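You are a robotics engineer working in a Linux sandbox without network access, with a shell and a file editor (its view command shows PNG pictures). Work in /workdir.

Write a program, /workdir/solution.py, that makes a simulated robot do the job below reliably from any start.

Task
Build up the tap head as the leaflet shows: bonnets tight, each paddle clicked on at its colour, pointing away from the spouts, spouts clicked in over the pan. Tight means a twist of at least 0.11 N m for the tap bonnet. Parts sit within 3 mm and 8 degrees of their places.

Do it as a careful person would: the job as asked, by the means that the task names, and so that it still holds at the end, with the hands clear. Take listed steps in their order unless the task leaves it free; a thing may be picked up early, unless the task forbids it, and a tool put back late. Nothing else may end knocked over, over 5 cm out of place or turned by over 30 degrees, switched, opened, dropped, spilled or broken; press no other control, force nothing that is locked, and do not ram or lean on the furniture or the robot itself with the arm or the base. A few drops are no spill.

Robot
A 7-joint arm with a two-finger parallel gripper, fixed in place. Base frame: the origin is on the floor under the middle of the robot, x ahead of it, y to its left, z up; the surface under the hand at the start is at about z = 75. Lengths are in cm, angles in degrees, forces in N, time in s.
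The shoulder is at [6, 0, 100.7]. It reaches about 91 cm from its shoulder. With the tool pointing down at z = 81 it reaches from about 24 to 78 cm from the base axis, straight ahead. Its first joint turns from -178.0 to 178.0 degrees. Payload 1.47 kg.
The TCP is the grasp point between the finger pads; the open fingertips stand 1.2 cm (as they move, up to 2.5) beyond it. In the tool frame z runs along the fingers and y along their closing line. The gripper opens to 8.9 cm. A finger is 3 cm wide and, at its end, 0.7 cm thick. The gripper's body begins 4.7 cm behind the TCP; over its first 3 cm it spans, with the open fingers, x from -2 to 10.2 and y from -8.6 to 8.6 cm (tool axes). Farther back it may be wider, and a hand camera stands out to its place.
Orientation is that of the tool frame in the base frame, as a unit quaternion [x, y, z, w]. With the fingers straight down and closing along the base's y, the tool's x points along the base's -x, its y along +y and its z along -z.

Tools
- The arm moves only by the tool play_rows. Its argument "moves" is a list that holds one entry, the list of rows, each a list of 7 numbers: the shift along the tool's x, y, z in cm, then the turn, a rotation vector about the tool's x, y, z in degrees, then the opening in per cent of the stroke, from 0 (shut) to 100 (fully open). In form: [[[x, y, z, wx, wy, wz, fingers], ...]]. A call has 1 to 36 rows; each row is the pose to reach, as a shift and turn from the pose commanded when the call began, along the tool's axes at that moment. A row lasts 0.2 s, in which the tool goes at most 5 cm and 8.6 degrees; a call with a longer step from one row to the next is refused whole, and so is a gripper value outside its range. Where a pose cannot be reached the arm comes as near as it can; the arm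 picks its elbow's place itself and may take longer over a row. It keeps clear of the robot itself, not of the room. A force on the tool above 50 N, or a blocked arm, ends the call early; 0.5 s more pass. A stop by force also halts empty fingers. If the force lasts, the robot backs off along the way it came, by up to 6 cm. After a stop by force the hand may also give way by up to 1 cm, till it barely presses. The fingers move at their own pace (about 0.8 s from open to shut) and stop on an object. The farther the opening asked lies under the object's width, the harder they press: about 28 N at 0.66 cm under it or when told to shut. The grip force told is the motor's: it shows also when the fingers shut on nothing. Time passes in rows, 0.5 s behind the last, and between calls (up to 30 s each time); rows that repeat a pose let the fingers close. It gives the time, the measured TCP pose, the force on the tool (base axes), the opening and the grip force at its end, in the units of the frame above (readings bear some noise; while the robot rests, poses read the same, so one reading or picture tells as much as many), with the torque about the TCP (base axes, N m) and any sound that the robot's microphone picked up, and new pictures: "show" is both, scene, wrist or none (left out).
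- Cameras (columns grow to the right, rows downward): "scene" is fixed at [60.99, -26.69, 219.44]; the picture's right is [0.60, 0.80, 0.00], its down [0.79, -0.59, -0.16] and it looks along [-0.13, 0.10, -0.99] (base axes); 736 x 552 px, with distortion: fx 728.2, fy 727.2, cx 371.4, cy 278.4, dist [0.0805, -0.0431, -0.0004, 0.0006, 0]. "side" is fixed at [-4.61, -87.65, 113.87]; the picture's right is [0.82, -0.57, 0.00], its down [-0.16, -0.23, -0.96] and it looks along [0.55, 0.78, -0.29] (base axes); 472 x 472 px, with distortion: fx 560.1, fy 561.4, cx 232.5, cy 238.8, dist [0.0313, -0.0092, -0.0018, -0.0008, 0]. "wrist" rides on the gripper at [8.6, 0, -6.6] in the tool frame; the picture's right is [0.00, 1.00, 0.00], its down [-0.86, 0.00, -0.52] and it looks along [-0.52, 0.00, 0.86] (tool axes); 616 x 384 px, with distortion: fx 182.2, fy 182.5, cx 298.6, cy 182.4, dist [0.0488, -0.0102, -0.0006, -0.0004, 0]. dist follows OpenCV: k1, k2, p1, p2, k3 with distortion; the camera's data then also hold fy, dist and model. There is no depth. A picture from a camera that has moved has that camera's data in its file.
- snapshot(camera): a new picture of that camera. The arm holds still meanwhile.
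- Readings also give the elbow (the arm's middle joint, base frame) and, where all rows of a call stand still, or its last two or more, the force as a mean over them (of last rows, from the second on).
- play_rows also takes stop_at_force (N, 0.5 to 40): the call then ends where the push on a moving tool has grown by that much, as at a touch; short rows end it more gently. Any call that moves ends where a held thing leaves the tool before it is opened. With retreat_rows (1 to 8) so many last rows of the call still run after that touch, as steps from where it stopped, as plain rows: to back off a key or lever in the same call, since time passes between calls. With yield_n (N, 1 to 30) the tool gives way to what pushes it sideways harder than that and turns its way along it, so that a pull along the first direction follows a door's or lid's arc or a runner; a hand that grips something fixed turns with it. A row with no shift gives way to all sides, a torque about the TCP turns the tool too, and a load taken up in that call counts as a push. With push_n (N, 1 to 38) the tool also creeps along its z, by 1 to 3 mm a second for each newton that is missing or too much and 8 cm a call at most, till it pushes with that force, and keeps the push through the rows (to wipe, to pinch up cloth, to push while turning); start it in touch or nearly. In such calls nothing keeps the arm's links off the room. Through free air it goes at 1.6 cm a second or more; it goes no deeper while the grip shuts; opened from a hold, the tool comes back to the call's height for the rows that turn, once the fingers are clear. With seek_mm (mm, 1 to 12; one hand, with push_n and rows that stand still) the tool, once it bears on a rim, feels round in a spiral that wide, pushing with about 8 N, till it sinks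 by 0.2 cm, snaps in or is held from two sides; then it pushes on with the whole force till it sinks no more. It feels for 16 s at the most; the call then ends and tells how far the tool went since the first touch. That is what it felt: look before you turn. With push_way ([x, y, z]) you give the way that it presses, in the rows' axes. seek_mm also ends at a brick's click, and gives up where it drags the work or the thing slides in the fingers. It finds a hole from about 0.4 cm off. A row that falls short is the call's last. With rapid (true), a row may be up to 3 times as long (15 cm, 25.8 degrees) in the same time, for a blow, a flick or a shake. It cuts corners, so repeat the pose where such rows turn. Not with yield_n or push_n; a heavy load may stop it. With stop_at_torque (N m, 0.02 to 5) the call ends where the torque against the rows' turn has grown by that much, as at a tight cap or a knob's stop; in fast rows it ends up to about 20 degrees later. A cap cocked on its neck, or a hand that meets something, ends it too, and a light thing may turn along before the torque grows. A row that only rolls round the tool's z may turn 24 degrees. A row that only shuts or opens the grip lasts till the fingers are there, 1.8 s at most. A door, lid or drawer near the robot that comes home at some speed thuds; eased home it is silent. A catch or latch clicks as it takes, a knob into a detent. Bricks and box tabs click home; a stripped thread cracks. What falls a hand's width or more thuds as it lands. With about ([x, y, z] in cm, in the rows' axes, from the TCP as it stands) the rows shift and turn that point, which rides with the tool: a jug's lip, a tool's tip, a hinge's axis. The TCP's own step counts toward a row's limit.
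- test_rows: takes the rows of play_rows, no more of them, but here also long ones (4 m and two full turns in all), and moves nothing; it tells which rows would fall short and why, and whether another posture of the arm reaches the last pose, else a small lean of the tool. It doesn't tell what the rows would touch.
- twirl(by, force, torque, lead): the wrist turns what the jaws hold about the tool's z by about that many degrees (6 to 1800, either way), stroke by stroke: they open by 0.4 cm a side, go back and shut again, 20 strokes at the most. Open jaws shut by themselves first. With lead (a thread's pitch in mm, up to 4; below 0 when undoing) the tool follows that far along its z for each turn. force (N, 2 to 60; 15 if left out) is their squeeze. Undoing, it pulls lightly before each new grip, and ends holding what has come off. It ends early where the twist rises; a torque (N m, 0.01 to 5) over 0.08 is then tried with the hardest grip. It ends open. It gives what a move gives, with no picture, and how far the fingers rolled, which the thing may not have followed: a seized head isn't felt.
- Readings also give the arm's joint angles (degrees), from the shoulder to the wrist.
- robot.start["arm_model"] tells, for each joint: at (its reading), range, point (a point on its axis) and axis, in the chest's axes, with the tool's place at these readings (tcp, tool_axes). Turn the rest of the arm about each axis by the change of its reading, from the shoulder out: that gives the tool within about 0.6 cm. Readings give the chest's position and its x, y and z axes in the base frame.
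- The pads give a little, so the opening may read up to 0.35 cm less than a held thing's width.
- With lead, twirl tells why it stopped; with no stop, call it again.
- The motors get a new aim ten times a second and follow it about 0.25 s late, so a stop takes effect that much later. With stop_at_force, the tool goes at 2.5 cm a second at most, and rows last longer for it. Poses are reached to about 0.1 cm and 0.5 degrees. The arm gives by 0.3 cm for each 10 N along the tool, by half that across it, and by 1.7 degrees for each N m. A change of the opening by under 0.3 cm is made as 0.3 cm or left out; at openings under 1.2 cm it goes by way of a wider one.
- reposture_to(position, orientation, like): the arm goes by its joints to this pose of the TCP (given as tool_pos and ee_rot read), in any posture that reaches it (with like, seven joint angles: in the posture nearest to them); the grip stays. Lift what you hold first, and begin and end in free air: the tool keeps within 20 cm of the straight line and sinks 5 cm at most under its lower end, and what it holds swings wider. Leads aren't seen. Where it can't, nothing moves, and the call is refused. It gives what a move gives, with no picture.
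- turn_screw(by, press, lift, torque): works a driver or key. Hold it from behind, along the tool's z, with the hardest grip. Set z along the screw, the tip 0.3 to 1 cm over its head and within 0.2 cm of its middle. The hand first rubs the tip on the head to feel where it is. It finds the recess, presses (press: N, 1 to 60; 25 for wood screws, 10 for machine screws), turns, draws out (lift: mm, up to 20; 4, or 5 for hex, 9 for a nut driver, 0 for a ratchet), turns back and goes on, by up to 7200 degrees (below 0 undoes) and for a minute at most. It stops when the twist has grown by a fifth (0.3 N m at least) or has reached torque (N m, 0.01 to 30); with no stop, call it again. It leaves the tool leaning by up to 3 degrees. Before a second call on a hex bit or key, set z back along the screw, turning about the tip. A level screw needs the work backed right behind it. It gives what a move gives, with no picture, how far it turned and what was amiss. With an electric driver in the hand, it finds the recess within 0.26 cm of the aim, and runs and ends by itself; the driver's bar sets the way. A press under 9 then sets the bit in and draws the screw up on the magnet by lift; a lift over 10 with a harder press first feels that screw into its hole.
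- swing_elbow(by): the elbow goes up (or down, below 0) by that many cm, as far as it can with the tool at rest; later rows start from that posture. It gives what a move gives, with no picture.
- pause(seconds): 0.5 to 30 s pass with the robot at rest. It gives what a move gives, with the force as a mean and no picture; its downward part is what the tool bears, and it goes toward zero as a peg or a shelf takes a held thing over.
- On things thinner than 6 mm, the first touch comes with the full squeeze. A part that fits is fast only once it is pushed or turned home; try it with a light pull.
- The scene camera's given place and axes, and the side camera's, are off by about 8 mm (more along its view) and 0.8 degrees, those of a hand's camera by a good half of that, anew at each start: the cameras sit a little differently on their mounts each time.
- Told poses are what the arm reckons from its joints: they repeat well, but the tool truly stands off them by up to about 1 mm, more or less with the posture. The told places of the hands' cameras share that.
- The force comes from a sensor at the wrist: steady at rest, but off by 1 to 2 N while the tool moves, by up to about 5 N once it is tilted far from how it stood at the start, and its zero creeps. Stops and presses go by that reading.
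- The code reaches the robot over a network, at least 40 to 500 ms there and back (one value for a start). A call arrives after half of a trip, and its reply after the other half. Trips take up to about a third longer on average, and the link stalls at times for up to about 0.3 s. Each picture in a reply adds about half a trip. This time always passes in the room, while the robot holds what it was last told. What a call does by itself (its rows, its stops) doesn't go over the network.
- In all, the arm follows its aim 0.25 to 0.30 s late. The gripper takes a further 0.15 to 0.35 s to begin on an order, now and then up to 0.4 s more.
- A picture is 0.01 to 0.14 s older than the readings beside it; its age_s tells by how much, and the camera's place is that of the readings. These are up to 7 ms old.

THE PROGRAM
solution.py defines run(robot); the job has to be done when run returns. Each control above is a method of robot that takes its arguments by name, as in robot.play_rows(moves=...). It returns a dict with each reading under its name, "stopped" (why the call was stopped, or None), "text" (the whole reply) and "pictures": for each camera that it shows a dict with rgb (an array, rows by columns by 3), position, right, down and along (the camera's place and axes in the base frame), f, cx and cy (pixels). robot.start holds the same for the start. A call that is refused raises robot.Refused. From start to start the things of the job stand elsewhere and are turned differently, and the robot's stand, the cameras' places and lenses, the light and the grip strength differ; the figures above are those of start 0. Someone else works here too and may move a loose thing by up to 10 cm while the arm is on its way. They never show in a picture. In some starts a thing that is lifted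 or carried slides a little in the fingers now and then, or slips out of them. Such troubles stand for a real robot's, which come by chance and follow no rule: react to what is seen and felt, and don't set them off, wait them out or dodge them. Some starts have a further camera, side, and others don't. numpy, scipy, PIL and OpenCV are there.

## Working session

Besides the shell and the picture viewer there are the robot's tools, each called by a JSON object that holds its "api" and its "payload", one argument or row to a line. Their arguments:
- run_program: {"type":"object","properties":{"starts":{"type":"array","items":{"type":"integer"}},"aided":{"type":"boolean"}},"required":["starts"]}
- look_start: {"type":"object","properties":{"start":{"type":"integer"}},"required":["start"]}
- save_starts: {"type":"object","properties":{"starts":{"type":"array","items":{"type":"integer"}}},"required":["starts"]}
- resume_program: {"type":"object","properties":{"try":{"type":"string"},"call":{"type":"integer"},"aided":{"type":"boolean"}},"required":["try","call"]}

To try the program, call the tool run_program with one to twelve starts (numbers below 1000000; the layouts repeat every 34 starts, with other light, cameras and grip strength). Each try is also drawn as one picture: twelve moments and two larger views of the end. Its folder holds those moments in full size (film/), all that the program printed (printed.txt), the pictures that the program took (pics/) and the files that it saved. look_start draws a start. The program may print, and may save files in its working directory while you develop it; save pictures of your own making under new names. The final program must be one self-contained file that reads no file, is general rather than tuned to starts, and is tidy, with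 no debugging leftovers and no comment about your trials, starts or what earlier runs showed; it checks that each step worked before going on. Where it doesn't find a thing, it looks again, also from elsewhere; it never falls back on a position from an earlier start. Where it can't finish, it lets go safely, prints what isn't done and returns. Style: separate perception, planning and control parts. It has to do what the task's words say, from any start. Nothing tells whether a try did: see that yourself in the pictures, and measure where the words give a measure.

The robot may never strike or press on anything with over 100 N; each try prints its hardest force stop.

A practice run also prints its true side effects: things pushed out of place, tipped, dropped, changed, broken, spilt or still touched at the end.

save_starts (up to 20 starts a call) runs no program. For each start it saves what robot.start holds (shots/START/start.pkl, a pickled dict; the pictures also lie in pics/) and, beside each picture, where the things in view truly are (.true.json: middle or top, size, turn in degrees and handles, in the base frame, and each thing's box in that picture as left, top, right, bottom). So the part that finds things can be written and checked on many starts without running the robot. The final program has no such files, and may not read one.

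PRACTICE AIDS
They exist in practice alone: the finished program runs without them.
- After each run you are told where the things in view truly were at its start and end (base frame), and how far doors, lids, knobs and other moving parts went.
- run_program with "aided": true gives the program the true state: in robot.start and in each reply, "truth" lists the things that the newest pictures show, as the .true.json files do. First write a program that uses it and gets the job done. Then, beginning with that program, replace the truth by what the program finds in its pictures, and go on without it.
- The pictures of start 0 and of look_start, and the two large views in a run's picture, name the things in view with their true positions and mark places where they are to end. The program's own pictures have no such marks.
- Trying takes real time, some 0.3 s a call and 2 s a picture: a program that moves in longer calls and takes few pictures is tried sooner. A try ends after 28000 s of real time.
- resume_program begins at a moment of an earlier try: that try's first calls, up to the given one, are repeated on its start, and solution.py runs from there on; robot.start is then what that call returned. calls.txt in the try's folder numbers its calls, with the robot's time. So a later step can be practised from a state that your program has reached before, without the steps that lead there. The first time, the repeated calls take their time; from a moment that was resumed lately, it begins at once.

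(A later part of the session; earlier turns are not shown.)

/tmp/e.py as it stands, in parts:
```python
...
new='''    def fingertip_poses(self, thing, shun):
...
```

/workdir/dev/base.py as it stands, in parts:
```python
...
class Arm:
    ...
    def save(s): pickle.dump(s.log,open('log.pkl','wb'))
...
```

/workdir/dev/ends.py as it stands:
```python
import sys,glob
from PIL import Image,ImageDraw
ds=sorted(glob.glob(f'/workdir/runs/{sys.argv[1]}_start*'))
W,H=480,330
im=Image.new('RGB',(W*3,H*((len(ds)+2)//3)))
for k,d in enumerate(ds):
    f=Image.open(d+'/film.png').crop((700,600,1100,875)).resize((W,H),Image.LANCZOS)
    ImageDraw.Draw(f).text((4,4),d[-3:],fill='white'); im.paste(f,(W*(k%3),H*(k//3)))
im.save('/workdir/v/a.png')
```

View /workdir/v/a.png

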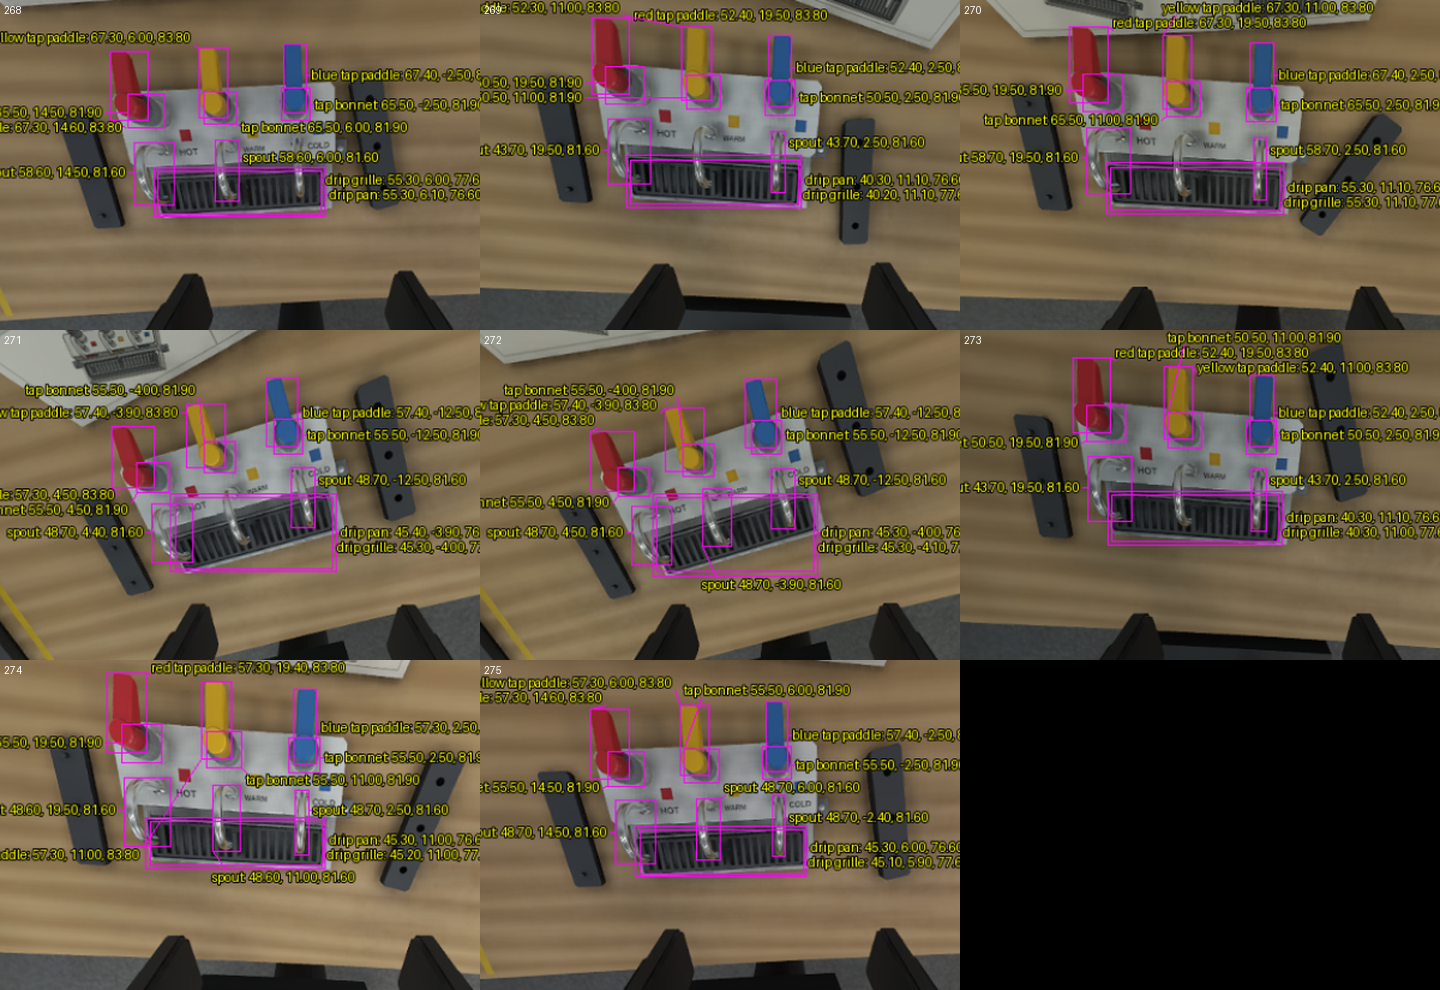

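{"api": "run_program", "payload": {
  "starts": [276,277,278,279,280,281,282,283]
}}

```text
start 276: the program ran to its end; ended at 1264 s after 497 calls; force stops 0; side effects: none; picture: runs/057_start276/film.png
truly, at the start (base frame, cm): drip pan middle [29.8, 20.2, 76.0], turned -84.0 degrees; drip grille middle [31.9, -6.8, 76.6], turned 123.0 degrees; tap plunger middle [42.1, 39.2, 77.3], turned 111.0 degrees; tap spring middle [39.9, 6.9, 76.3], turned 107.0 degrees; tap plunger middle [62.6, 19.2, 77.3], turned 77.0 degrees; tap spring middle [28.3, 47.9, 75.7], turned 54.0 degrees; tap plunger middle [51.7, 45.6, 77.3], turned 155.0 degrees; tap spring middle [44.2, 47.0, 75.7], turned 131.0 degrees; tap bonnet middle [36.5, 38.6, 75.9], turned 151.0 degrees; red tap paddle middle [27.8, -29.2, 76.0], turned -35.0 degrees; spout middle [45.9, -18.9, 79.3], turned -6.0 degrees; tap bonnet middle [51.0, 36.8, 75.9], turned 101.0 degrees; yellow tap paddle middle [42.9, -32.8, 76.0], turned 171.0 degrees; spout middle [51.9, -19.5, 79.3], turned -6.0 degrees; tap bonnet middle [56.6, 33.1, 75.9], turned 49.0 degrees; blue tap paddle middle [53.1, -32.8, 76.0], turned -6.0 degrees
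truly, at the end (base frame, cm): drip pan middle [40.2, 6.0, 76.6], turned -90.0 degrees; drip grille middle [40.2, 6.0, 77.6], turned 90.0 degrees; tap plunger middle [50.5, -2.6, 81.9], turned 50.0 degrees; tap spring middle [50.6, 14.6, 81.6], turned 73.0 degrees; tap plunger middle [50.5, 14.6, 81.9], turned 41.0 degrees; tap spring middle [50.5, -2.5, 81.6], turned -22.0 degrees; tap plunger middle [50.5, 6.0, 81.9], turned 141.0 degrees; tap spring middle [50.5, 6.0, 81.5], turned 50.0 degrees; tap bonnet middle [50.5, 14.5, 81.9], turned 122.0 degrees; red tap paddle middle [52.3, 14.5, 83.8], turned -92.0 degrees; spout middle [43.7, 5.9, 81.6], turned -88.0 degrees; tap bonnet middle [50.5, -2.5, 81.9], turned 51.0 degrees; yellow tap paddle middle [52.4, 6.0, 83.8], turned -90.0 degrees; spout middle [43.7, -2.5, 81.6], turned -90.0 degrees; tap bonnet middle [50.5, 6.0, 81.9], turned 32.0 degrees; blue tap paddle middle [52.3, -2.5, 83.8], turned -89.0 degrees
The tap head is built up.

start 277: the program ran to its end; ended at 1388 s after 619 calls; force stops 0; side effects: none; picture: runs/057_start277/film.png
truly, at the start (base frame, cm): drip pan middle [20.6, 40.0, 76.0], turned 131.0 degrees; drip grille middle [41.8, 14.3, 76.6], turned -50.0 degrees; tap plunger middle [32.3, 67.5, 77.3], turned -46.0 degrees; tap spring middle [14.9, 66.1, 75.7], turned -57.0 degrees; tap plunger middle [20.6, 69.0, 77.3], turned 144.0 degrees; tap spring middle [45.9, 60.4, 75.7], turned -175.0 degrees; tap plunger middle [46.7, 55.6, 77.3], turned 28.0 degrees; tap spring middle [57.4, 49.2, 75.7], turned 44.0 degrees; tap bonnet middle [12.4, 56.3, 75.9], turned 103.0 degrees; red tap paddle middle [66.1, 23.2, 76.0], turned 164.0 degrees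; spout middle [52.8, 18.4, 79.3], turned 62.0 degrees; tap bonnet middle [21.5, 63.5, 75.9], turned 129.0 degrees; yellow tap paddle middle [72.7, 17.7, 76.0], turned -87.0 degrees; spout middle [55.6, 23.7, 79.3], turned 62.0 degrees; tap bonnet middle [14.4, 79.5, 75.9], turned 60.0 degrees; blue tap paddle middle [70.6, 43.1, 76.0], turned 162.0 degrees
truly, at the end (base frame, cm): drip pan middle [38.3, 39.8, 76.6], turned 135.0 degrees; drip grille middle [38.3, 39.8, 77.6], turned -45.0 degrees; tap spring middle [39.6, 53.0, 81.5], turned -67.0 degrees; tap plunger middle [51.6, 41.0, 81.9], turned 101.0 degrees; tap spring middle [51.6, 41.0, 81.6], turned 128.0 degrees; tap plunger middle [45.6, 47.1, 81.9], turned 74.0 degrees; tap spring middle [45.7, 47.1, 81.6], turned -15.0 degrees; tap bonnet middle [45.6, 47.0, 81.9], turned 68.0 degrees; red tap paddle middle [40.9, 54.4, 83.8], turned -44.0 degrees; spout middle [40.8, 42.1, 81.6], turned -44.0 degrees; tap bonnet middle [39.6, 53.0, 81.9], turned 118.0 degrees; yellow tap paddle middle [46.9, 48.3, 83.8], turned -45.0 degrees; spout middle [46.8, 36.1, 81.6], turned -44.0 degrees; tap bonnet middle [51.6, 41.0, 81.9], turned 1.0 degrees; blue tap paddle middle [52.9, 42.3, 83.8], turned -45.0 degrees; spout middle [34.8, 48.2, 81.6], turned -45.0 degrees
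While fitting the pan: the pan is not where it was
While fitting the spring of the blue valve: the spring was not gripped well
While fitting the yellow paddle: the yellow paddle is not where it was
The tap head is built up.

start 278: the program ran to its end; ended at 1297 s after 557 calls; force stops 0; side effects: none; picture: runs/057_start278/film.png
truly, at the start (base frame, cm): drip pan middle [34.6, 21.5, 76.0], turned -88.0 degrees; drip grille middle [35.3, -11.0, 76.6], turned -90.0 degrees; tap plunger middle [37.8, 40.9, 77.3], turned 134.0 degrees; tap spring middle [51.8, 16.2, 76.3], turned 106.0 degrees; tap plunger middle [56.5, 37.5, 77.3], turned -64.0 degrees; tap spring middle [52.0, 38.1, 75.7], turned 49.0 degrees; tap plunger middle [69.7, 17.2, 77.3], turned -148.0 degrees; tap spring middle [43.8, 12.4, 75.7], turned -54.0 degrees; tap bonnet middle [45.9, 39.8, 75.9], turned 64.0 degrees; red tap paddle middle [40.7, -41.2, 76.0], turned -146.0 degrees; spout middle [57.6, -20.7, 79.3], turned 36.0 degrees; tap bonnet middle [65.2, 31.3, 75.9], turned 100.0 degrees; yellow tap paddle middle [61.3, -32.6, 76.0], turned -168.0 degrees; spout middle [62.5, -17.1, 79.3], turned 36.0 degrees; tap bonnet middle [59.0, 46.2, 75.9], turned -107.0 degrees; blue tap paddle middle [75.7, -17.6, 76.0], turned -81.0 degrees
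truly, at the end (base frame, cm): drip pan middle [50.2, 6.1, 76.6], turned -90.0 degrees; drip grille middle [50.1, 6.1, 77.6], turned -90.0 degrees; tap plunger middle [60.5, -2.4, 81.9], turned 78.0 degrees; tap spring middle [60.4, 14.5, 81.6], turned 107.0 degrees; tap plunger middle [60.5, 14.6, 81.9], turned -77.0 degrees; tap spring middle [60.5, -2.4, 81.6], turned -4.0 degrees; tap plunger middle [60.5, 6.1, 81.9], turned 64.0 degrees; tap spring middle [60.6, 6.0, 81.5], turned -52.0 degrees; tap bonnet middle [60.5, -2.5, 81.9], turned 14.0 degrees; red tap paddle middle [62.3, 14.5, 83.8], turned -90.0 degrees; spout middle [53.6, 6.0, 81.6], turned -90.0 degrees; tap bonnet middle [60.5, 6.0, 81.9], turned 56.0 degrees; yellow tap paddle middle [62.3, 6.0, 83.8], turned -91.0 degrees; spout middle [53.7, -2.5, 81.6], turned -90.0 degrees; tap bonnet middle [60.5, 14.5, 81.9], turned -95.0 degrees; blue tap paddle middle [62.4, -2.4, 83.8], turned -89.0 degrees
While fitting the plunger of the yellow valve: the arm was stopped: stopped in row 4: the held thing left the tool; the commanded pose is now the measured one
While fitting the bonnet of the blue valve: the bonnet is not where it was
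The tap head is built up.

start 279: the program ran to its end; ended at 1202 s after 528 calls; force stops 0; side effects: none; picture: runs/057_start279/film.png
truly, at the start (base frame, cm): drip pan middle [33.7, 9.6, 76.0], turned -101.0 degrees; drip grille middle [32.2, -21.3, 76.6], turned -80.0 degrees; tap plunger middle [29.4, 34.2, 77.3], turned 146.0 degrees; tap spring middle [45.4, 4.2, 76.3], turned -59.0 degrees; tap plunger middle [61.6, -2.8, 77.3], turned 34.0 degrees; tap spring middle [63.5, -6.5, 75.7], turned 54.0 degrees; tap plunger middle [62.9, 13.8, 77.3], turned -29.0 degrees; tap spring middle [34.1, 33.6, 75.7], turned 103.0 degrees; tap bonnet middle [29.6, 28.6, 75.9], turned 102.0 degrees; red tap paddle middle [36.8, -37.9, 76.0], turned -118.0 degrees; spout middle [40.7, -28.2, 79.3], turned -16.0 degrees; tap bonnet middle [47.9, 25.7, 75.9], turned 101.0 degrees; yellow tap paddle middle [52.7, -45.7, 76.0], turned 125.0 degrees; spout middle [46.5, -29.9, 79.3], turned -16.0 degrees; tap bonnet middle [60.1, 27.8, 75.9], turned 117.0 degrees; blue tap paddle middle [63.1, -40.2, 76.0], turned -171.0 degrees
truly, at the end (base frame, cm): drip pan middle [45.3, -4.0, 76.6], turned 91.0 degrees; drip grille middle [45.3, -4.1, 77.6], turned -89.0 degrees; tap plunger middle [55.5, -3.9, 81.9], turned 78.0 degrees; tap spring middle [55.4, 4.6, 81.6], turned -82.0 degrees; tap plunger middle [55.5, -12.4, 81.9], turned 26.0 degrees; tap spring middle [55.6, -4.0, 81.5], turned 129.0 degrees; tap plunger middle [55.5, 4.6, 81.9], turned -47.0 degrees; tap spring middle [55.5, -12.4, 81.6], turned 36.0 degrees; tap bonnet middle [55.5, 4.5, 81.9], turned 56.0 degrees; red tap paddle middle [57.3, 4.5, 83.8], turned -90.0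 degrees; spout middle [48.7, 4.5, 81.6], turned -89.0 degrees; tap bonnet middle [55.5, -4.0, 81.9], turned 74.0 degrees; yellow tap paddle middle [57.4, -3.9, 83.8], turned -89.0 degrees; spout middle [48.7, -12.5, 81.6], turned -90.0 degrees; tap bonnet middle [55.5, -12.5, 81.9], turned 73.0 degrees; blue tap paddle middle [57.4, -12.5, 83.8], turned -90.0 degrees
While fitting the bonnet of the blue valve: no bonnet is in sight
The tap head is built up.

start 280: the program ran to its end; ended at 1288 s after 516 calls; force stops 0; side effects: none; picture: runs/057_start280/film.png
truly, at the start (base frame, cm): drip pan middle [18.3, 32.7, 76.0], turned -50.0 degrees; drip grille middle [40.3, 14.8, 76.6], turned -43.0 degrees; tap plunger middle [7.2, 52.4, 77.3], turned 98.0 degrees; tap spring middle [29.5, 73.2, 75.7], turned -120.0 degrees; tap plunger middle [-3.1, 52.6, 77.3], turned -76.0 degrees; tap spring middle [32.8, 59.9, 75.7], turned -63.0 degrees; tap plunger middle [37.5, 61.8, 77.3], turned -78.0 degrees; tap spring middle [27.6, 45.6, 75.7], turned 91.0 degrees; tap bonnet middle [21.9, 57.2, 75.9], turned -113.0 degrees; red tap paddle middle [58.5, -1.4, 76.0], turned -65.0 degrees; spout middle [56.4, 15.8, 79.3], turned 40.0 degrees; tap bonnet middle [16.2, 53.8, 75.9], turned -84.0 degrees; yellow tap paddle middle [53.2, 5.5, 76.0], turned 112.0 degrees; spout middle [61.0, 19.6, 79.3], turned 40.0 degrees; tap bonnet middle [17.7, 65.3, 75.9], turned -150.0 degrees; blue tap paddle middle [79.7, 22.1, 76.0], turned 132.0 degrees
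truly, at the end (base frame, cm): drip pan middle [38.3, 32.7, 76.6], turned -45.0 degrees; drip grille middle [38.3, 32.7, 77.6], turned -45.0 degrees; tap plunger middle [45.6, 40.0, 81.9], turned 49.0 degrees; tap spring middle [51.5, 33.9, 81.5], turned -140.0 degrees; tap plunger middle [51.6, 34.0, 81.9], turned -124.0 degrees; tap spring middle [39.5, 46.0, 81.5], turned -77.0 degrees; tap plunger middle [39.6, 45.9, 81.9], turned -80.0 degrees; tap spring middle [45.6, 40.0, 81.5], turned 92.0 degrees; tap bonnet middle [45.6, 40.0, 81.9], turned -128.0 degrees; red tap paddle middle [40.9, 47.3, 83.8], turned -45.0 degrees; spout middle [40.8, 35.1, 81.6], turned -45.0 degrees; tap bonnet middle [39.6, 46.0, 81.9], turned -101.0 degrees; yellow tap paddle middle [47.0, 41.2, 83.8], turned -47.0 degrees; spout middle [46.8, 29.1, 81.6], turned -45.0 degrees; tap bonnet middle [51.6, 33.9, 81.9], turned 168.0 degrees; blue tap paddle middle [53.0, 35.2, 83.8], turned -46.0 degrees
While fitting the pan: the pan slipped from the fingers
The tap head is built up.

start 281: the program ran to its end; ended at 1269 s after 503 calls; force stops 0; side effects: none; picture: runs/057_start281/film.png
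truly, at the start (base frame, cm): drip pan middle [30.9, 19.9, 76.0], turned -96.0 degrees; drip grille middle [30.2, -14.1, 76.6], turned -86.0 degrees; tap plunger middle [38.8, 15.4, 77.3], turned -26.0 degrees; tap spring middle [37.6, 7.9, 75.7], turned 64.0 degrees; tap plunger middle [57.7, 16.5, 77.3], turned 123.0 degrees; tap spring middle [34.3, 0.5, 75.7], turned 151.0 degrees; tap plunger middle [51.6, 35.8, 77.3], turned -4.0 degrees; tap spring middle [38.5, 11.6, 75.7], turned -68.0 degrees; tap bonnet middle [39.7, 29.7, 75.9], turned 126.0 degrees; red tap paddle middle [33.3, -41.3, 76.0], turned 40.0 degrees; spout middle [41.1, -22.4, 79.3], turned -3.0 degrees; tap bonnet middle [50.5, 30.1, 75.9], turned -136.0 degrees; yellow tap paddle middle [46.6, -34.0, 76.0], turned 66.0 degrees; spout middle [47.1, -22.7, 79.3], turned -3.0 degrees; tap bonnet middle [70.5, 26.0, 75.9], turned -77.0 degrees; blue tap paddle middle [56.6, -34.1, 76.0], turned 149.0 degrees
truly, at the end (base frame, cm): drip pan middle [45.3, 1.0, 76.6], turned -90.0 degrees; drip grille middle [45.3, 0.9, 77.6], turned -90.0 degrees; tap plunger middle [55.5, 1.1, 81.9], turned -51.0 degrees; tap spring middle [55.5, 1.0, 81.6], turned 15.0 degrees; tap plunger middle [55.5, -7.5, 81.9], turned 38.0 degrees; tap spring middle [55.5, 9.5, 81.5], turned 156.0 degrees; tap plunger middle [55.5, 9.5, 81.9], turned -25.0 degrees; tap spring middle [55.6, -7.5, 81.5], turned -101.0 degrees; tap bonnet middle [55.5, 1.0, 81.9], turned 84.0 degrees; red tap paddle middle [57.3, 9.5, 83.8], turned -91.0 degrees; spout middle [48.6, 9.5, 81.6], turned -89.0 degrees; tap bonnet middle [55.5, 9.5, 81.9], turned -159.0 degrees; yellow tap paddle middle [57.3, 1.0, 83.8], turned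 -91.0 degrees; spout middle [48.7, -7.5, 81.6], turned -89.0 degrees; tap bonnet middle [55.5, -7.5, 81.9], turned -84.0 degrees; blue tap paddle middle [57.4, -7.5, 83.8], turned -91.0 degrees
The tap head is built up.

start 282: the program ran to its end; ended at 1330 s after 551 calls; force stops 0; side effects: none; picture: runs/057_start282/film.png
truly, at the start (base frame, cm): drip pan middle [33.1, 31.8, 76.0], turned -91.0 degrees; drip grille middle [29.3, -2.0, 76.6], turned -92.0 degrees; tap plunger middle [63.2, 18.4, 77.3], turned 60.0 degrees; tap spring middle [43.8, 21.4, 76.3], turned 94.0 degrees; tap plunger middle [55.5, 48.4, 77.3], turned -69.0 degrees; tap spring middle [62.5, 5.5, 75.7], turned 8.0 degrees; tap plunger middle [65.2, 32.4, 77.3], turned -118.0 degrees; tap spring middle [71.1, 31.3, 75.7], turned 159.0 degrees; tap bonnet middle [31.1, 47.6, 75.9], turned 22.0 degrees; red tap paddle middle [33.1, -22.7, 76.0], turned -106.0 degrees; spout middle [44.6, -12.3, 79.3], turned -23.0 degrees; tap bonnet middle [44.9, 46.5, 75.9], turned -134.0 degrees; yellow tap paddle middle [40.6, -24.3, 76.0], turned -180.0 degrees; spout middle [50.1, -14.7, 79.3], turned -23.0 degrees; tap bonnet middle [64.1, 44.8, 75.9], turned -117.0 degrees; blue tap paddle middle [58.5, -29.3, 76.0], turned 101.0 degrees
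truly, at the end (base frame, cm): drip pan middle [45.2, 11.0, 76.6], turned -89.0 degrees; drip grille middle [45.3, 10.9, 77.6], turned -90.0 degrees; tap plunger middle [55.5, 2.5, 81.9], turned -9.0 degrees; tap spring middle [55.4, 2.4, 81.6], turned 141.0 degrees; tap plunger middle [55.5, 19.6, 81.9], turned -91.0 degrees; tap spring middle [55.5, 19.6, 81.6], turned -34.0 degrees; tap plunger middle [55.5, 11.0, 81.9], turned 155.0 degrees; tap spring middle [55.4, 11.0, 81.5], turned 45.0 degrees; tap bonnet middle [55.5, 19.5, 81.9], turned -38.0 degrees; red tap paddle middle [57.3, 19.5, 83.8], turned -90.0 degrees; spout middle [48.6, 11.0, 81.6], turned -89.0 degrees; tap bonnet middle [55.5, 11.0, 81.9], turned -165.0 degrees; yellow tap paddle middle [57.3, 11.0, 83.8], turned -89.0 degrees; spout middle [48.7, 2.4, 81.6], turned -88.0 degrees; tap bonnet middle [55.5, 2.5, 81.9], turned -144.0 degrees; blue tap paddle middle [57.3, 2.5, 83.8], turned -89.0 degrees
While fitting the pan: the arm was stopped: stopped in row 9: the held thing left the tool; the commanded pose is now the measured one
The tap head is built up.

start 283: the program ran to its end; ended at 1534 s after 586 calls; force stops 0; side effects: none; picture: runs/057_start283/film.png
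truly, at the start (base frame, cm): drip pan middle [34.8, 23.7, 76.0], turned 81.0 degrees; drip grille middle [30.9, -4.2, 76.6], turned 87.0 degrees; tap plunger middle [59.9, 49.6, 77.3], turned -154.0 degrees; tap spring middle [43.1, 54.8, 75.7], turned -84.0 degrees; tap plunger middle [31.1, 42.5, 77.3], turned -43.0 degrees; tap spring middle [39.9, 27.3, 75.7], turned 129.0 degrees; tap plunger middle [46.8, 33.5, 77.3], turned -67.0 degrees; tap spring middle [47.2, 40.6, 76.7], turned -145.0 degrees; tap bonnet middle [39.2, 41.5, 75.9], turned 36.0 degrees; red tap paddle middle [46.2, -18.1, 76.0], turned -142.0 degrees; spout middle [41.9, -5.1, 79.3], turned -17.0 degrees; tap bonnet middle [38.8, 58.0, 75.9], turned -111.0 degrees; yellow tap paddle middle [58.5, -20.1, 76.0], turned 111.0 degrees; spout middle [47.6, -6.9, 79.3], turned -18.0 degrees; tap bonnet middle [51.0, 53.7, 75.9], turned -165.0 degrees; blue tap paddle middle [73.5, -8.8, 76.0], turned 71.0 degrees
truly, at the end (base frame, cm): drip pan middle [45.3, 15.9, 76.6], turned 91.0 degrees; drip grille middle [45.3, 15.8, 77.6], turned 91.0 degrees; tap plunger middle [55.5, 7.5, 81.9], turned -177.0 degrees; tap spring middle [55.4, 24.5, 81.6], turned -11.0 degrees; tap plunger middle [55.4, 24.5, 81.9], turned -78.0 degrees; tap spring middle [55.5, 7.4, 81.5], turned 148.0 degrees; tap plunger middle [55.5, 16.0, 81.9], turned -84.0 degrees; tap spring middle [55.5, 15.9, 81.5], turned -171.0 degrees; tap bonnet middle [55.5, 24.5, 81.9], turned 10.0 degrees; red tap paddle middle [57.3, 24.5, 83.8], turned -89.0 degrees; spout middle [48.7, 24.4, 81.6], turned -88.0 degrees; tap bonnet middle [55.5, 16.0, 81.9], turned -172.0 degrees; yellow tap paddle middle [57.4, 16.0,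 83.8], turned -90.0 degrees; spout middle [48.7, 7.5, 81.6], turned -89.0 degrees; tap bonnet middle [55.5, 7.5, 81.9], turned 148.0 degrees; blue tap paddle middle [57.4, 7.5, 83.8], turned -90.0 degrees
While fitting the spring of the red valve: the arm was stopped: stopped in row 11: the held thing left the tool; the commanded pose is now the measured one
The tap head is built up.
```

```bash
cd /workdir && cmp solution.py dev/final_056.py && echo same && python dev/ends.py 057
```

```text
same
```

View /workdir/v/a.png

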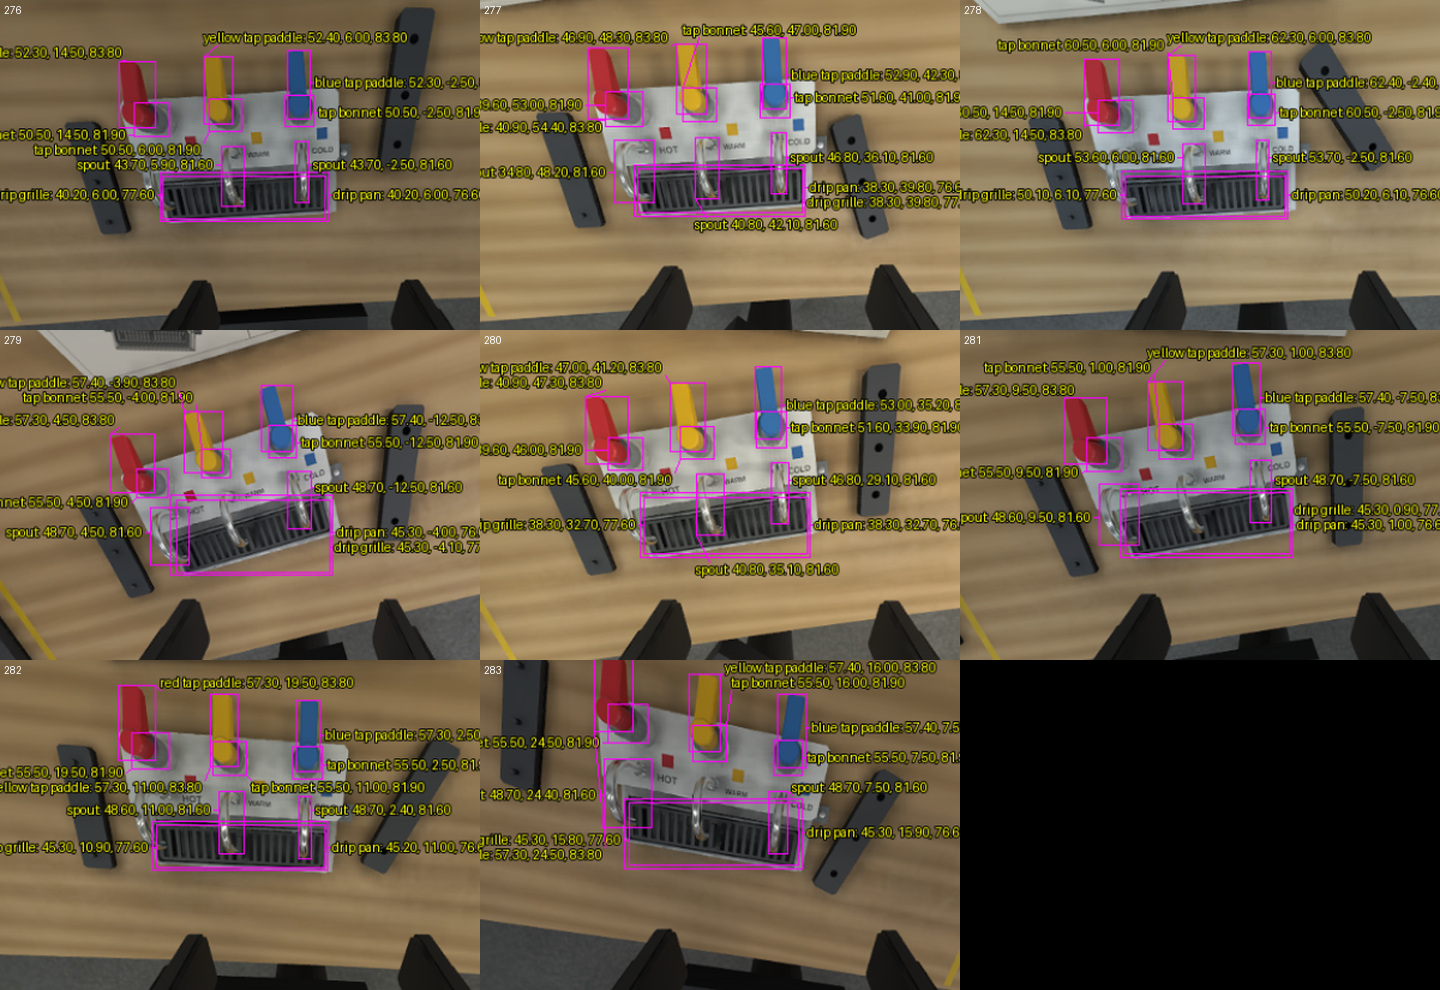

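```bash
cd /workdir && cat dev/ends.py; ls -d */ | head -30; ls -d tries/*057* runs/*057* 2>/dev/null
```

```text
import sys,glob
from PIL import Image,ImageDraw
ds=sorted(glob.glob(f'/workdir/runs/{sys.argv[1]}_start*'))
W,H=480,330
im=Image.new('RGB',(W*3,H*((len(ds)+2)//3)))
for k,d in enumerate(ds):
    f=Image.open(d+'/film.png').crop((700,600,1100,875)).resize((W,H),Image.LANCZOS)
    ImageDraw.Draw(f).text((4,4),d[-3:],fill='white'); im.paste(f,(W*(k%3),H*(k//3)))
im.save('/workdir/v/a.png')
dev/
pics/
runs/
shots/
src/
start0/
v/
runs/057_start276
runs/057_start277
runs/057_start278
runs/057_start279
runs/057_start280
runs/057_start281
runs/057_start282
runs/057_start283
```

```bash
cd /workdir && for s in 276 278 282; do echo == $s; ls runs/057_start$s/film | tail -4; ls runs/057_start$s/pics | grep png | tail -4; tail -5 runs/057_start$s/printed.txt; done
```

```text
== 276
08_690s.png
09_936s.png
10_1094s.png
11_1264s.png
526_wrist.png
530_wrist.png
540_wrist.png
549_wrist.png
The tap head is built up.
== 278
08_795s.png
09_979s.png
10_1145s.png
11_1297s.png
586_wrist.png
589_wrist.png
600_wrist.png
610_wrist.png
While fitting the plunger of the yellow valve: the arm was stopped: stopped in row 4: the held thing left the tool; the commanded pose is now the measured one
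While fitting the bonnet of the blue valve: the bonnet is not where it was
The tap head is built up.
== 282
08_814s.png
09_1015s.png
10_1186s.png
11_1330s.png
580_wrist.png
583_wrist.png
593_wrist.png
604_wrist.png
While fitting the pan: the arm was stopped: stopped in row 9: the held thing left the tool; the commanded pose is now the measured one
The tap head is built up.
```

```bash
cd /workdir && python -c "
from PIL import Image,ImageDraw
import glob
im=Image.new('RGB',(1232,1152))
for k,s in enumerate((276,278,282)):
    ps=sorted(glob.glob(f'runs/057_start{s}/pics/*_wrist.png'))[-2:]
    for j,p in enumerate(ps):
        f=Image.open(p).convert('RGB'); ImageDraw.Draw(f).text((4,4),f'{s} {p[-13:]}',fill='white'); im.paste(f,(616*j,384*k))
im.save('v/b.png')"
```

```text
(no output)
```

View /workdir/v/b.png

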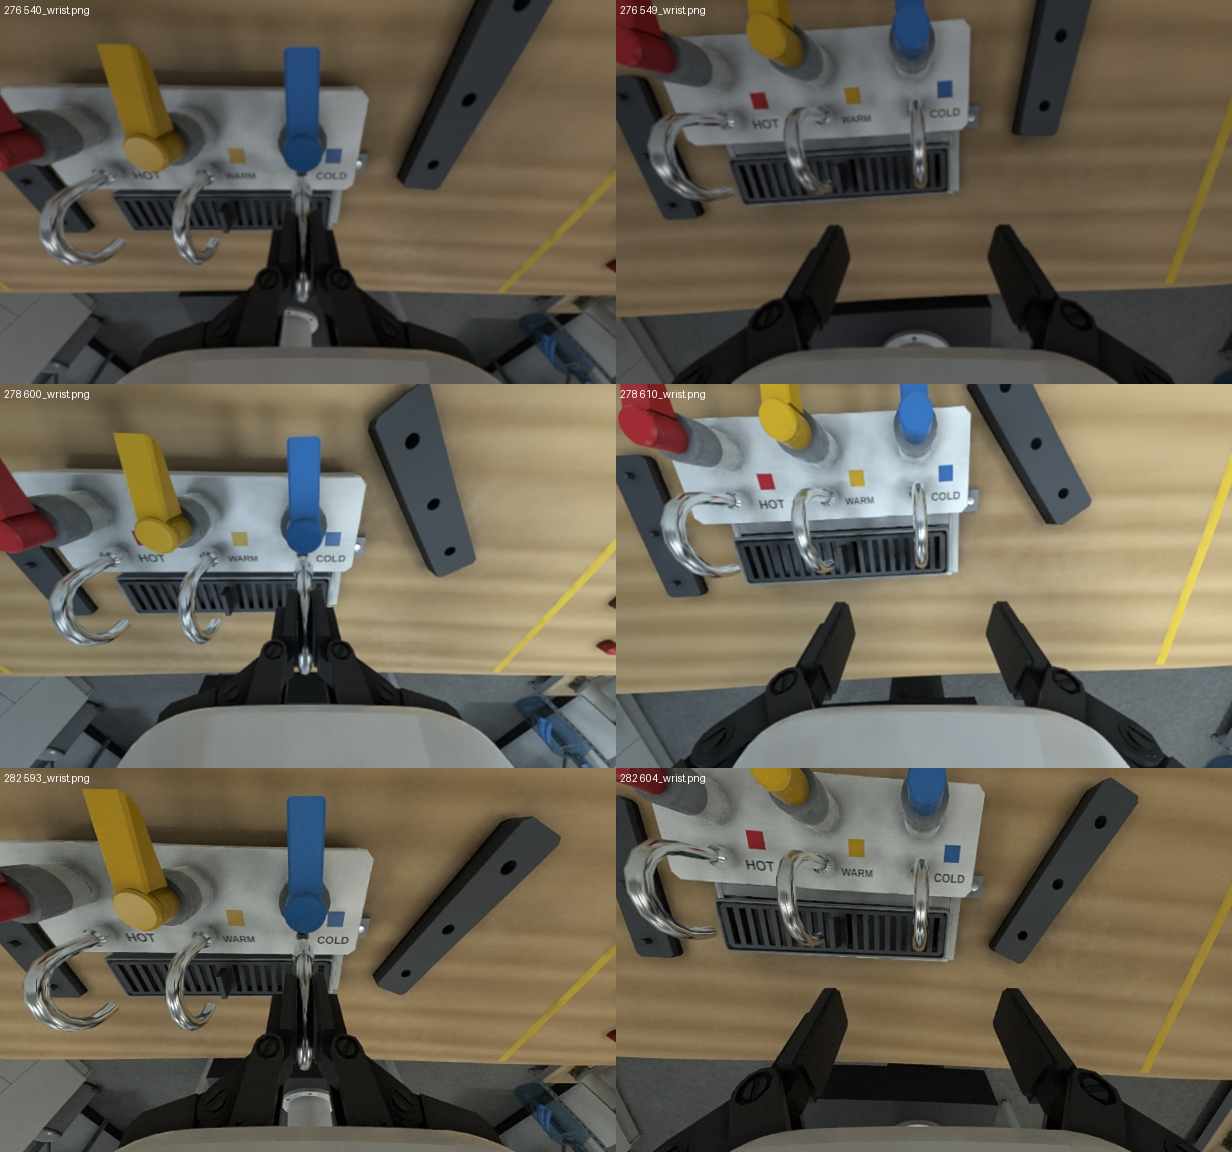

